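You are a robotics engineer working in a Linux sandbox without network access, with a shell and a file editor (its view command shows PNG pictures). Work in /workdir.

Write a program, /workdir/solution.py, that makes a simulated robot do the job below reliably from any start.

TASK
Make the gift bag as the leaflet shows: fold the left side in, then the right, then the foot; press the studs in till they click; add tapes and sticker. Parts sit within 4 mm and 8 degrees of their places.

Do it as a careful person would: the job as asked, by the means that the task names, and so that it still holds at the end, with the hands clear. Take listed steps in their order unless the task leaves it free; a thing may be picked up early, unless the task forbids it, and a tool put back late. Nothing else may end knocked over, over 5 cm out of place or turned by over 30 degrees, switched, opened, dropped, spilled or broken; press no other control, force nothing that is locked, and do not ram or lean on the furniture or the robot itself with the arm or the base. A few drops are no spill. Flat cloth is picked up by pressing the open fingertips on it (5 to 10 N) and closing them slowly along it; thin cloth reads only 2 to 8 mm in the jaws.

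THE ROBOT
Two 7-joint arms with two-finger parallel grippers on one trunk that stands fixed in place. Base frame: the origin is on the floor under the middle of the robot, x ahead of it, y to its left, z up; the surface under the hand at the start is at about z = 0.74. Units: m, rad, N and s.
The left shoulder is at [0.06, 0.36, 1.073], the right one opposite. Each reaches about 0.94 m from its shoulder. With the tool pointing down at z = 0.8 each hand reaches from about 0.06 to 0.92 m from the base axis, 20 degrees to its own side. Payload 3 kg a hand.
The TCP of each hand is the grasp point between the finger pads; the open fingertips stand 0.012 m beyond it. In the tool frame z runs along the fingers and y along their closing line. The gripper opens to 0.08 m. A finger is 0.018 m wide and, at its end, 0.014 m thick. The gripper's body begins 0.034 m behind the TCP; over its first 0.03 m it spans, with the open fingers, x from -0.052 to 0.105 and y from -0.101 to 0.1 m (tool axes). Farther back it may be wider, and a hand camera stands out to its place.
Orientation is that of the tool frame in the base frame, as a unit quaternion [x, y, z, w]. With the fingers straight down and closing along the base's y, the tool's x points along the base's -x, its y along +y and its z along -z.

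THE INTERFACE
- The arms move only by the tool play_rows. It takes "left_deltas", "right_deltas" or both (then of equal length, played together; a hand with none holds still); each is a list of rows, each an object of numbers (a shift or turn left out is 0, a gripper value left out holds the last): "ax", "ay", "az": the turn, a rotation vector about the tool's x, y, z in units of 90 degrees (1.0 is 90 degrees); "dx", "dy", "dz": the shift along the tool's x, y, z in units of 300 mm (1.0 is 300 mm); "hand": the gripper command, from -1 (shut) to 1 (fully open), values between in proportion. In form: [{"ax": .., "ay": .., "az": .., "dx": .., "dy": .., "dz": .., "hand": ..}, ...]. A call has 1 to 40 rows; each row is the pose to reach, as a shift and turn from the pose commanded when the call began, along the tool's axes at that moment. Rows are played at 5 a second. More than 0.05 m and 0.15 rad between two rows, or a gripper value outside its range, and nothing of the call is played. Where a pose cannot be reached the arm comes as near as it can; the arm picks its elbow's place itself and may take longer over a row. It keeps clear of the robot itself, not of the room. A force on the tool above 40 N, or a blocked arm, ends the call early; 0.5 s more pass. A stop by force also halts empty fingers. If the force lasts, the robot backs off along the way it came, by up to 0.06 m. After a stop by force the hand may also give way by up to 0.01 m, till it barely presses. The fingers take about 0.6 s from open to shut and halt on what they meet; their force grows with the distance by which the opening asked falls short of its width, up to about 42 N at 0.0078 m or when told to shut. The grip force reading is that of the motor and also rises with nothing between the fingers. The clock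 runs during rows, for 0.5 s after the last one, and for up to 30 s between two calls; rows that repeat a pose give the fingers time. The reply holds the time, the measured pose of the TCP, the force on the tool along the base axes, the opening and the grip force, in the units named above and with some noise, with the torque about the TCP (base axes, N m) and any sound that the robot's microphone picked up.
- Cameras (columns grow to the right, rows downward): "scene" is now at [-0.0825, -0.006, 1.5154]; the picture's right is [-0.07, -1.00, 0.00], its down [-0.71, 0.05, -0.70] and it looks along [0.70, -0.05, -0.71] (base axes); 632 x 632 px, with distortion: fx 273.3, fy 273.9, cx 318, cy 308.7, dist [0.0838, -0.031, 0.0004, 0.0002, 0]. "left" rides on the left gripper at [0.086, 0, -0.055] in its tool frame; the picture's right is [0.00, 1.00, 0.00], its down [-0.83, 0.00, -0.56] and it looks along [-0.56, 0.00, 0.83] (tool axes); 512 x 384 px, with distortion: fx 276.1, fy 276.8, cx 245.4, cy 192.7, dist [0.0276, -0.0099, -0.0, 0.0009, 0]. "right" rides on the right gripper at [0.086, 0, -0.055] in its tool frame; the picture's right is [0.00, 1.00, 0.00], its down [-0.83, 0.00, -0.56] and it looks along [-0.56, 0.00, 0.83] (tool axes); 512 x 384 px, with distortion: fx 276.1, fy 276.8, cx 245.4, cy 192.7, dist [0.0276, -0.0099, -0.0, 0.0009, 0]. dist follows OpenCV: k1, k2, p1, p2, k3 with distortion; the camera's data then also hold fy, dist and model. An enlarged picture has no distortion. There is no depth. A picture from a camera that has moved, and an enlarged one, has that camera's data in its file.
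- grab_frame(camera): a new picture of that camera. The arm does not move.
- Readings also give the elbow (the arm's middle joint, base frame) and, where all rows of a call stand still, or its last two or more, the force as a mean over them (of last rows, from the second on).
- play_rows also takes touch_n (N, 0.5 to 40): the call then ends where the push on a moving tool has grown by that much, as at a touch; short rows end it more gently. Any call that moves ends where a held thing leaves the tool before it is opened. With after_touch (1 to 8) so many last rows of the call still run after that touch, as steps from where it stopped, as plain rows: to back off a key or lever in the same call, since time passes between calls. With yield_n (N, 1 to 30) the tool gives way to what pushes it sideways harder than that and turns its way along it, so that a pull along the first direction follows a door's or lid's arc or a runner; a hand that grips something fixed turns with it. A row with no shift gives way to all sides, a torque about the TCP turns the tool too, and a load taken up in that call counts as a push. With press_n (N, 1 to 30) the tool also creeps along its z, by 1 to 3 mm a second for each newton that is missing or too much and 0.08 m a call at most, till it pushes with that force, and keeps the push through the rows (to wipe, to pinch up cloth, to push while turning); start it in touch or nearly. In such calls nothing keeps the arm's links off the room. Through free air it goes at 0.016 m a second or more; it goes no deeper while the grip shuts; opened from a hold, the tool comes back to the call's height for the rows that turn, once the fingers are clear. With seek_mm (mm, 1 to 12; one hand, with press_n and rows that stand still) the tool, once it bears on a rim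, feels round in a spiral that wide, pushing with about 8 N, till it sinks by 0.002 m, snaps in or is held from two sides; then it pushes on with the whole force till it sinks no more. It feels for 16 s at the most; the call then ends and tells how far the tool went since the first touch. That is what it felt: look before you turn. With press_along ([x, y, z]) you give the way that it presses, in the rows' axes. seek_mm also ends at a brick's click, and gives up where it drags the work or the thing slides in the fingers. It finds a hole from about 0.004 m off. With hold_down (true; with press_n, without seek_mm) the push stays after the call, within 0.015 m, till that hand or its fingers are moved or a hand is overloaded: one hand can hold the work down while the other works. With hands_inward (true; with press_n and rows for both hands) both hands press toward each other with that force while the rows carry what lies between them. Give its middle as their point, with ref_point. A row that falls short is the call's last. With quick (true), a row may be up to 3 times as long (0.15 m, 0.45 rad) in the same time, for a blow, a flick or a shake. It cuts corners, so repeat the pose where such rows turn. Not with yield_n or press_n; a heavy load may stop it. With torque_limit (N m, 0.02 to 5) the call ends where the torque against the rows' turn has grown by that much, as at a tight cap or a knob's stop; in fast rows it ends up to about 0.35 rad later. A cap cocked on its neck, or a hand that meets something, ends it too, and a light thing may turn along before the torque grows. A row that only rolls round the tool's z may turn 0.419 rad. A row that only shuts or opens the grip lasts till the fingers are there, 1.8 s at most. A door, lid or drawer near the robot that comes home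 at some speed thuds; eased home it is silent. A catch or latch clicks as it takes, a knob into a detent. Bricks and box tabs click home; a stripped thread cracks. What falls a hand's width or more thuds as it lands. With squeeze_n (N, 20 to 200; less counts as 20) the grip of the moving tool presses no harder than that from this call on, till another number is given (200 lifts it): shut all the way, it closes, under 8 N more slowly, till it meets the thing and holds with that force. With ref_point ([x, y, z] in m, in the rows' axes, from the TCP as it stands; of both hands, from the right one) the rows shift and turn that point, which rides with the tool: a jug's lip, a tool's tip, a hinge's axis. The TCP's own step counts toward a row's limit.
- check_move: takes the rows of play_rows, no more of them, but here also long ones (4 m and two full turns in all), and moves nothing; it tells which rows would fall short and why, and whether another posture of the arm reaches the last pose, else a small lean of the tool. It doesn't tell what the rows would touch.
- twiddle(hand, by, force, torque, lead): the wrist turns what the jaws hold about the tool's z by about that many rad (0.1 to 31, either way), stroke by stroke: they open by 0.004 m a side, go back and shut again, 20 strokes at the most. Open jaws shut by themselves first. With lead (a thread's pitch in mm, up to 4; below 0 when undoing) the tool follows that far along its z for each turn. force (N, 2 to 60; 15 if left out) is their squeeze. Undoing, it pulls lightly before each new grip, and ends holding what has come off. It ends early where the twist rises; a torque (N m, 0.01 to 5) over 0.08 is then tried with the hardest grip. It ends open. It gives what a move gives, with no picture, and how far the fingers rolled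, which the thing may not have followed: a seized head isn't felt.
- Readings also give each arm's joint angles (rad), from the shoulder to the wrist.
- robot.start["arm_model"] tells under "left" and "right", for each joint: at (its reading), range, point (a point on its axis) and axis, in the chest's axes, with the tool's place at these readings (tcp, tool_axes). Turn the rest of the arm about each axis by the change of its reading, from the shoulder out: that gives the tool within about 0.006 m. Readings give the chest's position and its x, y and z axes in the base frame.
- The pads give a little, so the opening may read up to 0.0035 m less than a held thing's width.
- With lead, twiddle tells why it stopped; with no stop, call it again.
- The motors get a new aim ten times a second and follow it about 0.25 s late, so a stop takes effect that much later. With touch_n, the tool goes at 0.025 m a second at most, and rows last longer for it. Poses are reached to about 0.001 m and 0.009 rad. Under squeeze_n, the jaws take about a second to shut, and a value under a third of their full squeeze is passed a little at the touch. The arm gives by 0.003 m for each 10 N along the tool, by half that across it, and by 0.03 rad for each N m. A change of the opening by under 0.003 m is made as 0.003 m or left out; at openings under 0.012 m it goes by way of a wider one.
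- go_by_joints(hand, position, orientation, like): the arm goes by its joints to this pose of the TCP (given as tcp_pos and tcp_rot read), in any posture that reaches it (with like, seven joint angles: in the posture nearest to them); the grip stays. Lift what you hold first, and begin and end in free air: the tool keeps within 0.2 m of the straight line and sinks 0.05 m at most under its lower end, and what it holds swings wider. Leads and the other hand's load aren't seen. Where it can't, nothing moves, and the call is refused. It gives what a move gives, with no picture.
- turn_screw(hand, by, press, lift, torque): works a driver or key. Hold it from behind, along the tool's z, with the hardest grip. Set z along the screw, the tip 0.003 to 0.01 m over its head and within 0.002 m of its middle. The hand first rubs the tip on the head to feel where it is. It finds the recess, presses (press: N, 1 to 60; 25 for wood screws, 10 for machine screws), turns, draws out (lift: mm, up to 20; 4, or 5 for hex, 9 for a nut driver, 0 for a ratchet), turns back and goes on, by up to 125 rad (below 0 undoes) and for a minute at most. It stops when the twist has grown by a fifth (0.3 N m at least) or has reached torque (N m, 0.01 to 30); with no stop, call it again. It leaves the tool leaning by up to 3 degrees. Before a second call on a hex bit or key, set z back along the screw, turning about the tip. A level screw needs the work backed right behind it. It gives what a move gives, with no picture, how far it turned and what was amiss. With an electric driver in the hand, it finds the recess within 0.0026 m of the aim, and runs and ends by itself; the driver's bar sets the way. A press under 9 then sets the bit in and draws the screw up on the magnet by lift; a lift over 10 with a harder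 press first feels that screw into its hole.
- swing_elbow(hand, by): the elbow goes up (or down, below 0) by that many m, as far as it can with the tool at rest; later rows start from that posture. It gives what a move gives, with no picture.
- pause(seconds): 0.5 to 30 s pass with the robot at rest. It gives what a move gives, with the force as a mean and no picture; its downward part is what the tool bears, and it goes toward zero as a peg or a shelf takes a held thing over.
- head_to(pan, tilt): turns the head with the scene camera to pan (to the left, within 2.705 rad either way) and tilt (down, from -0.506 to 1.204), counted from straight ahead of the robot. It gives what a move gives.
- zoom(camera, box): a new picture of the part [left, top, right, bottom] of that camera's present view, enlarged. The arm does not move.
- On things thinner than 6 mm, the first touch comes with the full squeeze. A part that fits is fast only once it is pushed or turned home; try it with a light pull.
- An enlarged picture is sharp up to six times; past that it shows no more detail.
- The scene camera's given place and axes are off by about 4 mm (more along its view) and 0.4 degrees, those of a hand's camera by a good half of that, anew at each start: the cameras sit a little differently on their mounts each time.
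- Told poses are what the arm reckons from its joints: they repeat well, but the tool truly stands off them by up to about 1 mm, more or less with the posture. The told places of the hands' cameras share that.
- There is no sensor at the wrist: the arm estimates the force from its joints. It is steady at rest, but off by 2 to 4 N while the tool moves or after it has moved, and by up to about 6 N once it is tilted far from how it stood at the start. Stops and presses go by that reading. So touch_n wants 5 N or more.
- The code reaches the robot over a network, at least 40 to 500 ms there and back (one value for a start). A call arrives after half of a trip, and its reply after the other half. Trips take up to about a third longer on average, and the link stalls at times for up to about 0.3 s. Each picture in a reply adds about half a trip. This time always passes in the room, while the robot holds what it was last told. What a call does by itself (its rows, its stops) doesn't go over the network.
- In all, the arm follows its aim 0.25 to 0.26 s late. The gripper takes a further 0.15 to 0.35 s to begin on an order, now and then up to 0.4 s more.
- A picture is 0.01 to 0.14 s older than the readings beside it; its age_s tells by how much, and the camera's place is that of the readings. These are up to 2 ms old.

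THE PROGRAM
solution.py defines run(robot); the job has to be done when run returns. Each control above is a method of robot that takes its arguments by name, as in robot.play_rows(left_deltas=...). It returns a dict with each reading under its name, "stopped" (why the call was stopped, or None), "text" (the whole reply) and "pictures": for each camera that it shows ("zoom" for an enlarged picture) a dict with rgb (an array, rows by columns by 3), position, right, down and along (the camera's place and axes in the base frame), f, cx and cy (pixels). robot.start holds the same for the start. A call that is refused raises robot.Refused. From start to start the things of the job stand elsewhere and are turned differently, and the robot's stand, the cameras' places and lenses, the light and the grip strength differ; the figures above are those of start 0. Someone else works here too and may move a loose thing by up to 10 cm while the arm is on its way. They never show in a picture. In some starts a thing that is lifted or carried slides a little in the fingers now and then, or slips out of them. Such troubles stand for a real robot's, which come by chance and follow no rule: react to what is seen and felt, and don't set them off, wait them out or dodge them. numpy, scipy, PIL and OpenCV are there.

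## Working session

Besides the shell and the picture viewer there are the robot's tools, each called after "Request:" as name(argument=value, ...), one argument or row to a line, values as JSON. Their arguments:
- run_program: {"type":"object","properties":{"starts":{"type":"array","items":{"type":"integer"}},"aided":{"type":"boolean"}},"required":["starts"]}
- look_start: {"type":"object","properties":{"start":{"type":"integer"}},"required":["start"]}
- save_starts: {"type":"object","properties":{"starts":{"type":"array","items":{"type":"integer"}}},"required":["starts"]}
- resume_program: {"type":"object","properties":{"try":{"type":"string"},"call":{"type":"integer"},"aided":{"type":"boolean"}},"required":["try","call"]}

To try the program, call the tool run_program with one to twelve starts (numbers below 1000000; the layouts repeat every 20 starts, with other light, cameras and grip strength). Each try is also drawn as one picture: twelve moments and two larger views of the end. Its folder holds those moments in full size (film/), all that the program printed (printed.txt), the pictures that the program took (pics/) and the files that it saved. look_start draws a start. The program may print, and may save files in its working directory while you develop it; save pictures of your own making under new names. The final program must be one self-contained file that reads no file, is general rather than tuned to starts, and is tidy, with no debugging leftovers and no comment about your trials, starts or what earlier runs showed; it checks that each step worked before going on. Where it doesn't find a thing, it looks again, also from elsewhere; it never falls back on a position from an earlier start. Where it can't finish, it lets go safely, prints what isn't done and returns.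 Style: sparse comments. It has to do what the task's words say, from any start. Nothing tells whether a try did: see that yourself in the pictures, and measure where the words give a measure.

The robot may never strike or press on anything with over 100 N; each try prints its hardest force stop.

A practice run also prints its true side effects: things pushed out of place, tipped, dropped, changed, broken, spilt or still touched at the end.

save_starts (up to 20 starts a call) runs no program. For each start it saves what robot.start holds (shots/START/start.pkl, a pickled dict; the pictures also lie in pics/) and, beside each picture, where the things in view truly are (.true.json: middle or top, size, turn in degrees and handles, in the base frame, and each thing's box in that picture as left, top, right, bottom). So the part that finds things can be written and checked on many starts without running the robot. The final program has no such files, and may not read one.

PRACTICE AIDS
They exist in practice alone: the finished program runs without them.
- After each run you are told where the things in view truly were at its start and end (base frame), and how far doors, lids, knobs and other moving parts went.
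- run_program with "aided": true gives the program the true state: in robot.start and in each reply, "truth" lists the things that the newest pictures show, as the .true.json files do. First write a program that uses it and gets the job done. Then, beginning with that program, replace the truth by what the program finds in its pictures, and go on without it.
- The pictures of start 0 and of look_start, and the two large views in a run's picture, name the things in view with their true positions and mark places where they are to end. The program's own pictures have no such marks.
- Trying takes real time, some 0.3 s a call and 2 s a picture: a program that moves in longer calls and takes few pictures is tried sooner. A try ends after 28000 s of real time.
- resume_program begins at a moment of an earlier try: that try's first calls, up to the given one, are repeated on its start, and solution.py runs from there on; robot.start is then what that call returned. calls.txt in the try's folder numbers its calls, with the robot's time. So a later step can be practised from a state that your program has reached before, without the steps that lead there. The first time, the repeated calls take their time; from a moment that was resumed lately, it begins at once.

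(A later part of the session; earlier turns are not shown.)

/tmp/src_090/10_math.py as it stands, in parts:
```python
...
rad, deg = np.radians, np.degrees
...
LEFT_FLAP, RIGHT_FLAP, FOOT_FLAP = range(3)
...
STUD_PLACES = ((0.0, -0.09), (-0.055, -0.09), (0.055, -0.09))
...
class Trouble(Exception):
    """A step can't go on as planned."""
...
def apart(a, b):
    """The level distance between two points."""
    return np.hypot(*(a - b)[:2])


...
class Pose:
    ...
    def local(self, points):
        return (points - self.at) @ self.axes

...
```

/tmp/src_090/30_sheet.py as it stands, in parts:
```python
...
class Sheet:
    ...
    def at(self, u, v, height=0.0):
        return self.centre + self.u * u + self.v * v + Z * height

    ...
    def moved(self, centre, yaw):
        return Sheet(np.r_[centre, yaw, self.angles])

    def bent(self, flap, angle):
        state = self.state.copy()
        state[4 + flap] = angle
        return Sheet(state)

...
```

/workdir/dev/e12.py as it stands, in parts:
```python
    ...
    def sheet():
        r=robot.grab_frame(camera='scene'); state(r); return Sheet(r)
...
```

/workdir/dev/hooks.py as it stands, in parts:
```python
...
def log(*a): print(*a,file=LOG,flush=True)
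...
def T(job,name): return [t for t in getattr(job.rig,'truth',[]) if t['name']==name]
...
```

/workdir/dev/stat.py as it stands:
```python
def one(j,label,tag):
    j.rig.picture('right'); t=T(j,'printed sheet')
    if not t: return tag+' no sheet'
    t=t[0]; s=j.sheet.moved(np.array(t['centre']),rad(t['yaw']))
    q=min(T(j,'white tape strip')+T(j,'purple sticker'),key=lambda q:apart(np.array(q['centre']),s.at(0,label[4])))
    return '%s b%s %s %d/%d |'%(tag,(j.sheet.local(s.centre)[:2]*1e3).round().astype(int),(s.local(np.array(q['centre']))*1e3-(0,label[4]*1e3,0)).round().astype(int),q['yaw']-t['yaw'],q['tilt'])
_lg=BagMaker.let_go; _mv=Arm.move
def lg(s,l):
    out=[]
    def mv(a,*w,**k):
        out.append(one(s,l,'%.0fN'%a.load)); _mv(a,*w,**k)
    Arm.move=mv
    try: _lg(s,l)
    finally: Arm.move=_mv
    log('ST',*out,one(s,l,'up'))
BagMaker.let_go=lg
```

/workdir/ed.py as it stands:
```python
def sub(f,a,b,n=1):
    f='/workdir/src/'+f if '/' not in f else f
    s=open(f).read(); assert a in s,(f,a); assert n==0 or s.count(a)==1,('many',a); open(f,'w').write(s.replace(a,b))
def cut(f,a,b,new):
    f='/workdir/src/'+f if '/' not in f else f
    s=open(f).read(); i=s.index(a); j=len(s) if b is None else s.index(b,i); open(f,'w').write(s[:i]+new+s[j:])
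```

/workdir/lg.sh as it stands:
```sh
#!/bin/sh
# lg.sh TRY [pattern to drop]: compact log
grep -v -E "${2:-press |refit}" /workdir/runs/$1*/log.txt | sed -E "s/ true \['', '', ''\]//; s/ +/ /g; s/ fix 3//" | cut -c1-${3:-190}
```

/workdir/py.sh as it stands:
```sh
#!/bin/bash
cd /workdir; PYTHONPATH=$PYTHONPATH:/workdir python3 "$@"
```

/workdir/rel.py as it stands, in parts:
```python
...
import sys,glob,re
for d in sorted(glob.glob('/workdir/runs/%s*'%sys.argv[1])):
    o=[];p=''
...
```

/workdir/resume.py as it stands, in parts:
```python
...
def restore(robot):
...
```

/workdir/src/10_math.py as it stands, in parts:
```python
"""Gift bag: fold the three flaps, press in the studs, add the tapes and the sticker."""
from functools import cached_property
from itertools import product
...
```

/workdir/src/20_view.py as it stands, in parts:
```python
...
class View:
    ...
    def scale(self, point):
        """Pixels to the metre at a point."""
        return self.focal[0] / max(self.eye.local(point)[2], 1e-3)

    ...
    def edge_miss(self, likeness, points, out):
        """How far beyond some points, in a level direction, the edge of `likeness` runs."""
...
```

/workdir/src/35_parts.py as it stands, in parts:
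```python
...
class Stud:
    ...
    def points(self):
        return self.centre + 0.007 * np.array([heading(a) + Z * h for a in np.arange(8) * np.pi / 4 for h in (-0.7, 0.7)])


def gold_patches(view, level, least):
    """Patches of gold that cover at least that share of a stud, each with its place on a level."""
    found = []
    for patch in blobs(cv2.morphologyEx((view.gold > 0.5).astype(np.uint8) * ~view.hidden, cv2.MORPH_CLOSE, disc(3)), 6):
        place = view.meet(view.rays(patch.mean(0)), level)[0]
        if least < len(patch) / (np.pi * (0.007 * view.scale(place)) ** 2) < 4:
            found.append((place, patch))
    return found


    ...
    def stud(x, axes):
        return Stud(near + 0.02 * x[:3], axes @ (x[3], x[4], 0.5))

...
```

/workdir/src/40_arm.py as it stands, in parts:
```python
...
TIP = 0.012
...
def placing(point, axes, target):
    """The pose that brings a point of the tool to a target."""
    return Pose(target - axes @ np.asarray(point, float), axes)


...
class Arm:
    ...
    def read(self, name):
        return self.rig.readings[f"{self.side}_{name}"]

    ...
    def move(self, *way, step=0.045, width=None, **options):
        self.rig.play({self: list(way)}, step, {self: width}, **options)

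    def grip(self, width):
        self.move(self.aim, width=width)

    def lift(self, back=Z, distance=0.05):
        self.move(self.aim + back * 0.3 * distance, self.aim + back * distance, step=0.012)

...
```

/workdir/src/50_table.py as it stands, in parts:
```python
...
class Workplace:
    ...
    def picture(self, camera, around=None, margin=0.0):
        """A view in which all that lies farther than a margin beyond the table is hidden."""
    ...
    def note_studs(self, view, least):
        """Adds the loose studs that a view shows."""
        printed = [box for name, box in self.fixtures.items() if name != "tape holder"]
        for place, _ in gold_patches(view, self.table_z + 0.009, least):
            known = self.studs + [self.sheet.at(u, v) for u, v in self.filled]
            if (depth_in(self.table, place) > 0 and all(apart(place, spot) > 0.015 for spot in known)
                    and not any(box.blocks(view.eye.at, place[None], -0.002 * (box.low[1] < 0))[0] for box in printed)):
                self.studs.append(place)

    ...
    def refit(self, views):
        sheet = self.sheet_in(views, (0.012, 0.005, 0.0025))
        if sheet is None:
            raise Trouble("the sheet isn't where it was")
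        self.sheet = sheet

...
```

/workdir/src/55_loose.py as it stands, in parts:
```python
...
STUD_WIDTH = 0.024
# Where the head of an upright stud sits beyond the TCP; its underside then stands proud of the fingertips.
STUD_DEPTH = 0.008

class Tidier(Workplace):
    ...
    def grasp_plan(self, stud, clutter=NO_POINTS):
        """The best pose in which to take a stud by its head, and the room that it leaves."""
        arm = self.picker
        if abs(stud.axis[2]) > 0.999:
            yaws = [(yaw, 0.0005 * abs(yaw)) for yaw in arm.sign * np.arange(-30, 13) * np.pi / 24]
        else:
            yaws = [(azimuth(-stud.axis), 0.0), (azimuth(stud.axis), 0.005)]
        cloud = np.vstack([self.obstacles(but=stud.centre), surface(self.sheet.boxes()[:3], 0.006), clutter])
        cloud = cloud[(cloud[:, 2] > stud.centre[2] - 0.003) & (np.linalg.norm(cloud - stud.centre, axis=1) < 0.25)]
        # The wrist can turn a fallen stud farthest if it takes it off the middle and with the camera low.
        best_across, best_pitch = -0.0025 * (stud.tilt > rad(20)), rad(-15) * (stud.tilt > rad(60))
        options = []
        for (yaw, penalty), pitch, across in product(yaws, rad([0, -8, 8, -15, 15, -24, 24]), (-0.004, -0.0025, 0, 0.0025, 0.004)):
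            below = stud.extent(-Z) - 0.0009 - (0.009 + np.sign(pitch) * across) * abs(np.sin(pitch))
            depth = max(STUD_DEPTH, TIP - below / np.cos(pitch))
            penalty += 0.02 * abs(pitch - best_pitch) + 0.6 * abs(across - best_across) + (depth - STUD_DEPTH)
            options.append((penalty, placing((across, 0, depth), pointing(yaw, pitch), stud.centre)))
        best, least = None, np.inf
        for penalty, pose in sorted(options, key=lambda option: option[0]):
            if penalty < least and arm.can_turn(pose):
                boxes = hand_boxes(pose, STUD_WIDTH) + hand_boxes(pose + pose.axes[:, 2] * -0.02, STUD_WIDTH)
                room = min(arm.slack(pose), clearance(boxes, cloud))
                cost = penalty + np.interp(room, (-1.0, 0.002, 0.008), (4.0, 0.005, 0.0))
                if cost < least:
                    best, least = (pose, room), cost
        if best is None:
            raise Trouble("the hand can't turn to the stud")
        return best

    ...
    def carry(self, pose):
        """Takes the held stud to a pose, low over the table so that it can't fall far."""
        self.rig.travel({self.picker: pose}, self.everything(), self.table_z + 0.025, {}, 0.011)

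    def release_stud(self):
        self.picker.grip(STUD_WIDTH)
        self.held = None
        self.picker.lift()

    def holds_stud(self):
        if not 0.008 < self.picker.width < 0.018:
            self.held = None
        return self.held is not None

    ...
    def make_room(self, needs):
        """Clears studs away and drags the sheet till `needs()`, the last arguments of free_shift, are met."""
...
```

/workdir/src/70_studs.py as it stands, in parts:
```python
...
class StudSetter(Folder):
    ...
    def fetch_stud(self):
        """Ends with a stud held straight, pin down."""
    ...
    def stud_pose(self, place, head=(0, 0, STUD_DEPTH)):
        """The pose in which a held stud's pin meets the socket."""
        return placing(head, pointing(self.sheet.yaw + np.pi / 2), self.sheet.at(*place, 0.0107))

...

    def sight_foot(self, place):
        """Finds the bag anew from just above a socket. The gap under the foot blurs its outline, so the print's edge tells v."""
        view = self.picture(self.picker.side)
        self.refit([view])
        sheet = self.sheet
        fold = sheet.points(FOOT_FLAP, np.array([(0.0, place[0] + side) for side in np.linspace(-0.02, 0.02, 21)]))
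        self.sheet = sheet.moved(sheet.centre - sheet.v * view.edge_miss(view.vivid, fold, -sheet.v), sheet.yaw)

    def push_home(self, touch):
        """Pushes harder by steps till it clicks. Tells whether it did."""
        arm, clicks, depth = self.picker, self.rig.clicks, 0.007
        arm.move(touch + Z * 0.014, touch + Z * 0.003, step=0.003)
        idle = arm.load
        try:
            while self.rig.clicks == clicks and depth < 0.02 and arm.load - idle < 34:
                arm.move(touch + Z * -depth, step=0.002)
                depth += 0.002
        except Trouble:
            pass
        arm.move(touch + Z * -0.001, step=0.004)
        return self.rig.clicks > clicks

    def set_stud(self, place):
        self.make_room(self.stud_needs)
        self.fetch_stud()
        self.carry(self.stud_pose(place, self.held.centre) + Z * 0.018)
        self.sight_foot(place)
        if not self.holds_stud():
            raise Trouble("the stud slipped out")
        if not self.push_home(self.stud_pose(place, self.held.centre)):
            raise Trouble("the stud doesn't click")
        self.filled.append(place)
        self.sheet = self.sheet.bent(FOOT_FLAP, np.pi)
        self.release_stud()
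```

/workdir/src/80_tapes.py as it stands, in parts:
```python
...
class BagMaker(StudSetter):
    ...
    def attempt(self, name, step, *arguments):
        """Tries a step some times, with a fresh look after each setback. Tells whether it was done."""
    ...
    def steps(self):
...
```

```bash
cd /workdir; ls -d runs/112*; cat runs/112*/printed.txt | cut -c1-400; d=$(ls -d runs/112* | head -1); sed -n '/^def run(robot):/,$p' $d/solution.py | tail -22 | cut -c1-260; grep -v survey runs/112_start121/log.txt | cut -c1-130 | head -30
```

```text
runs/112_start100
runs/112_start119
runs/112_start121
['ok', 'ok', 'ok', 'ok']
['ok', 'ok', 'ok', 'ok']
['ok', 'ok', 'ok', 'ok']
def dump(j,n):
    if j.sheet is not None:
        L=lambda a:np.asarray(a).tolist()
        st=dict(step=n,call=j.rig.n,mounts={k:L(v) for k,v in j.rig.mounts.items()},tints={k:L(v) for k,v in j.rig.tints.items()},sheet=L(j.sheet.state),table=L(j.table),table_z=float(j.table_z),
            filled=j.filled,studs=[L(s) for s in j.studs],fixtures={k:(L(b.pose.at),L(b.pose.axes),L(b.low),L(b.high)) for k,b in j.fixtures.items()},carrying=[a.side for a in j.carrying],gaze=j.rig.gaze,aims=[(L(a.aim.at),L(a.aim.axes)) for a in j.rig.arms])
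        print(repr(st),file=open('states.txt','a'))
    return n
hook(BagMaker,'attempt',before=lambda j,n,*a:dump(j,n))
hook(BagMaker,'recover',before=lambda j:'')
hook(BagMaker,'landing_miss',lambda j,r,l:'%.1f %s'%(r*1e3,one(j,l,'') if 'one' in globals() else ''))
hook(BagMaker,'hanging',lambda j,r,l:'x %.1f p %.1f skew %.1f free %.0f'%(r[0].at[0]*1e3,r[0].at[2]*1e3-12,deg(np.arcsin(r[0].axes[0,2])),r[1]*1e3))
def inhand(j,*a):
    j.rig.picture(j.picker.side); t=[j.picker.pose.local(np.array(t['centre'])) for t in T(j,'gold press stud')]
    return str(min(t,key=np.linalg.norm)*1e3-j.held.centre*1e3-(0,0,2)) if t and j.held else ''
hook(Tidier,'carry',lambda j,r,*a:inhand(j))
def run(robot):
    j=BagMaker(robot); j.calibrate(); out=[]
    for k in range(4):
        try:
            j.survey(); j.pick(j.examine(min(j.studs,key=lambda p:apart(p,j.sheet.centre)))); j.set_aside(); out.append('ok')
        except Trouble as e: out.append(str(e)[:50]); j.recover()
    print(out)
  19    34  calibrate S(0.477 -0.086 -92) err [-0.6 -0.3 -0.1] -0.1 ang [20. 20. 32.] true ['19.7', '19.7', '32.0'] mounts {'left'
  26    51  examine at [464.8 -25.6 749.9] tilt 0 az 0 err [-0.2  0.4 -0.1] true tilt 0
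  26    51  grasp_plan yaw 0 pitch 0 at [0.  0.  4.5] room 0.0152
  32    61  pick left w 0.0124
  33    67  carry [ 0.1 -0.3  0.5]
  37    73  set_aside [460.  260.  749.2] pitch 0
  44    86  examine at [350.9  65.5 748.9] tilt 0 az 0 err [-0.1  0.5 -0.1] true tilt 0
  44    86  grasp_plan yaw 0 pitch 0 at [0.  0.  4.5] room 0.0131
  50    96  pick left w 0.0124
  51   101  carry [ 0.  -0.2  0.3]
  55   107  set_aside [400.  260.  749.2] pitch 0
  62   119  examine at [382.6 183.1 748.9] tilt 0 az 0 err [-0.4  0.1 -0.1] true tilt 0
  62   119  grasp_plan yaw 0 pitch 0 at [-2.5  0.   4.5] room 0.0069
  68   130  pick left w 0.0126
  69   134  carry [-0.1 -0.   0.3]
  73   139  set_aside [400.  320.  749.2] pitch 0
  80   151  examine at [459.6 260.6 748.9] tilt 0 az 0 err [-0.4 -0.4 -0.1] true tilt 0
  80   151  grasp_plan yaw 0 pitch 0 at [0.  0.  4.5] room 0.0166
  86   162  pick left w 0.0124
  87   164  carry [-0.2 -0.1 -0.4]
  91   169  set_aside [460.  260.  749.2] pitch 0
```

```bash
cd /workdir; cp -r src /tmp/src_depth8; cat > /tmp/e.py <<'E'
from ed import *
sub('55_loose.py','''# Where the head of an upright stud sits beyond the TCP; its underside then stands proud of the fingertips.
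STUD_DEPTH = 0.008''','''# Where the head of an upright stud sits beyond the TCP: as deep in the jaws as the table lets them reach.
STUD_DEPTH = 0.0045''')
sub('55_loose.py','stud.centre[2] - 0.003) &','stud.centre[2] - 0.006) &')
E
./py.sh /tmp/e.py; cat > dev/seat.py <<'E'
def st(j,place,tag):
    j.rig.picture('left'); t=T(j,'printed sheet'); 
    q=min(T(j,'gold press stud'),key=lambda q:apart(np.array(q['centre']),j.sheet.at(*place)))
    s=j.sheet.moved(np.array(t[0]['centre']),rad(t[0]['yaw'])) if t else j.sheet
    log(tag,'%.0fN'%j.left.load,s.local(np.array(q['centre']))*1e3-np.r_[place,0]*1e3,'tilt',q['tilt'],'bag',j.sheet.local(s.centre)[:2]*1e3,'clicks',j.rig.clicks,[(T(j,'printed sheet foot flap') or [{}])[0].get('now')])
def set_stud(self,place):
    self.make_room(self.stud_needs)
    self.fetch_stud(); arm=self.picker
    self.carry(self.stud_pose(place, self.held.centre) + Z * 0.018)
    self.sight_foot(place)
    touch=self.stud_pose(place, self.held.centre)
    st(self,place,'above')
    arm.move(touch + Z * 0.014, touch + Z * -0.0005, step=0.002); st(self,place,'down')
    arm.grip(STUD_WIDTH); self.held=None; st(self,place,'open')
    arm.move(arm.aim+Z*0.008,step=0.002); arm.move(arm.aim+Z*0.022,step=0.01); st(self,place,'up')
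    top = placing(Z * TIP, arm.aim.axes, self.sheet.at(*place, 0.0157))
    arm.move(top+Z*0.02,width=0.0)
    ok=self.push_home(top); st(self,place,'pressed')
    arm.lift(); st(self,place,'end')
    self.filled.append(place); self.sheet = self.sheet.bent(FOOT_FLAP, np.pi)
StudSetter.set_stud=set_stud
def run(robot):
    j=restore(robot)
    for p in STUD_PLACES: j.attempt('stud',j.set_stud,p)
E
python3 resume.py 113_start125 'setting stud 1' dev/seat.py
```

```text
1788 solution.py
113_start125 155
```

Request:
resume_program(
  try="113_start125",
  call=155,
  aided=true,
)

```text
start 125: the program ran to its end; ended at 365 s after 91 calls; force stops 0; side effects: none; picture: runs/115_start125/film.png
truly, at the start (base frame, m): printed sheet middle [0.414, 0.028, 0.74], turned -110.0 degrees; white tape strip middle [0.368, -0.285, 0.785], turned -121.0 degrees; white tape strip middle [0.42, -0.316, 0.785], turned -121.0 degrees; purple sticker middle [0.477, -0.348, 0.786], turned -121.0 degrees; printed sheet right flap middle [0.373, -0.089, 0.756], turned to 19.7 degrees (shut 180.0, open 0.0); leaflet middle [0.681, 0.124, 0.873], turned -92.0 degrees; tape strip holder middle [0.414, -0.336, 0.762], turned -121.0 degrees; stud holder middle [0.418, 0.29, 0.748], turned -90.0 degrees; printed sheet left flap middle [0.458, 0.143, 0.756], turned to 19.7 degrees (shut 180.0, open 0.0); printed sheet foot flap middle [0.294, 0.072, 0.751], turned to 32.0 degrees (shut 180.0, open 0.0)
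truly, at the end (base frame, m): printed sheet middle [0.433, 0.072, 0.74], turned -92.0 degrees; white tape strip middle [0.368, -0.285, 0.785], turned -121.0 degrees; white tape strip middle [0.42, -0.316, 0.785], turned -121.0 degrees; purple sticker middle [0.477, -0.348, 0.786], turned -121.0 degrees; gold press stud middle [0.346, 0.129, 0.749], turned 75.0 degrees; gold press stud middle [0.343, 0.019, 0.749], turned -27.0 degrees; gold press stud middle [0.344, 0.074, 0.749], turned -161.0 degrees; printed sheet foot flap middle [0.343, 0.074, 0.745], turned to 179.6 degrees (shut 180.0, open 0.0); printed sheet right flap middle [0.434, 0.038, 0.744], turned to 179.7 degrees (shut 180.0, open 0.0); printed sheet left flap middle [0.436, 0.106, 0.742], turned to 179.6 degrees (shut 180.0, open 0.0); stud holder middle [0.418, 0.29, 0.748], turned -90.0 degrees; leaflet middle [0.681, 0.124, 0.873], turned -92.0 degrees; tape strip holder middle [0.414, -0.336, 0.762], turned -121.0 degrees
truly, parts that move: printed sheet right flap turns from 180 (shut) to 0 (open) degrees: 19.7 at the start, 17.4 to 180.3 on the way, 179.7 at the end; printed sheet left flap turns from 180 (shut) to 0 (open) degrees: 19.7 at the start, 19.7 to 180.3 on the way, 179.6 at the end; printed sheet foot flap turns from 180 (shut) to 0 (open) degrees: 32 at the start, 32 to 180.3 on the way, 179.6 at the end
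```

```bash
cd /workdir; ./lg.sh 115 'press |refit|survey|free_shift|grasp_plan' 150
```

```text
 158 0 >attempt stud
 162 261 examine at [348. 224.4 749.2] tilt 0 az 0 err [ 0. -0.6 0.2] true tilt 0
 168 270 pick left w 0.0124
 169 273 carry [ 0. 0.4 -0.6]
above 0N [ 0.6 -0. 29. ] tilt 1 bag [-3.4 0. ] clicks 0 [166.5]
down 4N [-0.4 1. 11. ] tilt 1 bag [-2.3 -1.9] clicks 0 [180.3]
open 0N [ 0.1 0.9 10. ] tilt 0 bag [-6.3 -2.1] clicks 0 [180.2]
up 0N [ 0.1 0.9 13. ] tilt 11 bag [-6.3 -2.1] clicks 0 [168.9]
 ! 184 ['heard: snap'] None
 185 290 push_home True
pressed 0N [1.1 1. 9. ] tilt 0 bag [-6.2 -4.1] clicks 1 [179.6]
end 0N [1.1 1. 9. ] tilt 0 bag [-6.2 -4.1] clicks 1 [179.6]
 188 291 >attempt stud
 192 298 examine at [486.2 222.3 749.2] tilt 0 az 0 err [ 0.2 -0.7 0.2] true tilt 0
 198 307 pick left w 0.0127
 199 310 carry [0.3 0.5 0.7]
above 1N [ 5. 4.2 28. ] tilt 0 bag [-1.7 0.9] clicks 1 [179.6]
down 5N [ 2.2 -1.9 10. ] tilt 0 bag [-1.7 0.9] clicks 1 [180.3]
open 5N [ 0.1 0. 10. ] tilt 0 bag [-2.6 -0.1] clicks 1 [180.3]
up 1N [ 0.1 0. 10. ] tilt 0 bag [-2.6 -0.1] clicks 1 [179.6]
 ! 212 ['heard: snap'] None
 213 324 push_home True
pressed 2N [1.1 1.1 9. ] tilt 0 bag [-3.6 -0.1] clicks 2 [179.6]
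end 0N [1.1 1.1 9. ] tilt 0 bag [-3.6 -0.1] clicks 2 [179.6]
 216 326 >attempt stud
 220 332 examine at [379.8 360.4 749.2] tilt 0 az 0 err [ 0.8 -0.6 0.2] true tilt 0
 226 342 pick left w 0.0124
 227 347 carry [ 0.5 1.2 -0.4]
above 2N [ 3.2 -2. 29. ] tilt 0 bag [0.2 0.1] clicks 2 [179.6]
down 4N [-0.4 0.9 11. ] tilt 0 bag [ 1.3 -1.9] clicks 2 [180.3]
open 4N [ 0.1 0.9 10. ] tilt 0 bag [-2.7 -2. ] clicks 2 [180.3]
up 0N [ 1.1 0.9 10. ] tilt 0 bag [-3.7 -2. ] clicks 2 [179.6]
 ! 242 ['heard: snap'] None
 243 363 push_home True
pressed 1N [1.1 1.9 9. ] tilt 0 bag [-2.7 -2. ] clicks 3 [179.6]
end -1N [1.1 1.9 9. ] tilt 0 bag [-2.7 -2. ] clicks 3 [179.6]
```

```bash
cd /workdir; cat > /tmp/e.py <<'E'
from ed import *
cut('70_studs.py','    def sight_foot',None,'''    def sight_foot(self, place):
        """Finds the bag anew from just above a socket. The gap under the foot blurs its outline, so the print's edge tells v."""
        view = self.picture(self.picker.side)
        self.refit([view])
        sheet = self.sheet
        fold = sheet.points(FOOT_FLAP, np.array([(0.0, place[0] + side) for side in np.linspace(-0.02, 0.02, 21)]))
        self.sheet = sheet.moved(sheet.centre - sheet.v * view.edge_miss(view.vivid, fold, -sheet.v), sheet.yaw)
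        return view

    def stand_in_socket(self, place):
        arm = self.picker
        self.carry(self.stud_pose(place, self.held.centre) + Z * 0.018)
        self.sight_foot(place)
        if not self.holds_stud():
            raise Trouble("the stud slipped out")
        touch = self.stud_pose(place, self.held.centre)
        arm.move(touch + Z * 0.014, touch + Z * -0.0005, step=0.002)
        self.release_stud(0.03)
        view, head = self.sight_foot(place), self.sheet.at(*place, 0.013)
        if not any(apart(spot, head) < 0.006 for spot, _ in gold_patches(view, head[2], 0.4)):
            raise Trouble("the stud doesn't stand in its socket")

    def push_home(self, place):
        """Pushes on a stud with shut fingertips, harder by steps. Tells whether it clicked."""
        arm, clicks, depth = self.picker, self.rig.clicks, 0.007
        touch = self.stud_pose(place, Z * (TIP + 0.005))
        arm.move(touch + Z * 0.018, width=0.0)
        arm.move(touch + Z * 0.003, step=0.003)
        idle = arm.load
        with suppress(Trouble):
            while self.rig.clicks == clicks and depth < 0.02 and arm.load - idle < 34:
                arm.move(touch + Z * -depth, step=0.002)
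                depth += 0.002
        arm.move(touch, step=0.004)
        arm.lift()
        return self.rig.clicks > clicks

    def set_stud(self, place):
        self.make_room(self.stud_needs)
        self.fetch_stud()
        self.stand_in_socket(place)
        if not self.push_home(place):
            raise Trouble("the stud doesn't click")
        self.filled.append(place)
        self.sheet = self.sheet.bent(FOOT_FLAP, np.pi)
''')
sub('10_math.py','from functools','from contextlib import suppress\nfrom functools')
sub('55_loose.py','''    def release_stud(self):
        self.picker.grip(STUD_WIDTH)
        self.held = None
        self.picker.lift()''','''    def release_stud(self, rise=0.05):
        self.picker.grip(STUD_WIDTH)
        self.held = None
        self.picker.lift(Z, rise)''')
sub('35_parts.py','''def gold_patches(view, level, least):''','''def stud_share(view, place, patch):
    return len(patch) / (np.pi * (0.007 * view.scale(place)) ** 2)


def gold_patches(view, level, least):''')
sub('35_parts.py','least < len(patch) / (np.pi * (0.007 * view.scale(place)) ** 2) < 4','least < stud_share(view, place, patch) < 4')
sub('50_table.py','''        for place, _ in gold_patches(view, self.table_z + 0.009, least):
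            known = self.studs + [self.sheet.at(u, v) for u, v in self.filled]
''','''        for place, patch in gold_patches(view, self.table_z + 0.009, least):
            # An empty socket glints like a small stud.
            sockets = STUD_PLACES if stud_share(view, place, patch) < 0.35 else self.filled
            known = self.studs + [self.sheet.at(u, v) for u, v in sockets]
''')
E
./py.sh /tmp/e.py; cat >> dev/stat.py <<'E'
def st(j,place):
    j.rig.picture(j.picker.side); t=T(j,'printed sheet'); q=T(j,'gold press stud')
    if not t or not q: return '?'
    q=min(q,key=lambda q:apart(np.array(q['centre']),j.sheet.at(*place))); s=j.sheet.moved(np.array(t[0]['centre']),rad(t[0]['yaw']))
    return '%s/%d %.0fN'%((s.local(np.array(q['centre']))*1e3-np.r_[place,0]*1e3).round().astype(int),q['tilt'],j.picker.load)
_ss=StudSetter.stand_in_socket; _rs=Tidier.release_stud
def ss(s,place):
    def rs(s,*a):
        o=st(s,place); _rs(s,*a); log('IN',o,'->',st(s,place))
    Tidier.release_stud=rs
    try: _ss(s,place)
    finally: Tidier.release_stud=_rs
StudSetter.stand_in_socket=ss
E
cat > ins.py <<'E'
# ins.py TRY: each insertion: stud before and after release, result
import sys,glob,re
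for d in sorted(glob.glob('/workdir/runs/%s*'%sys.argv[1])):
    o=[re.sub(r'\s+',' ',l[3:]) if l.startswith('IN') else ('OK |' if 'True' in l else 'MISS |') for l in open(d+'/log.txt').read().splitlines() if l.startswith('IN') or 'push_home' in l]
    print(d.split('start')[1],*o)
E
./build.sh dev/hooks.py dev/stat.py
```

```text
1790 solution.py
```

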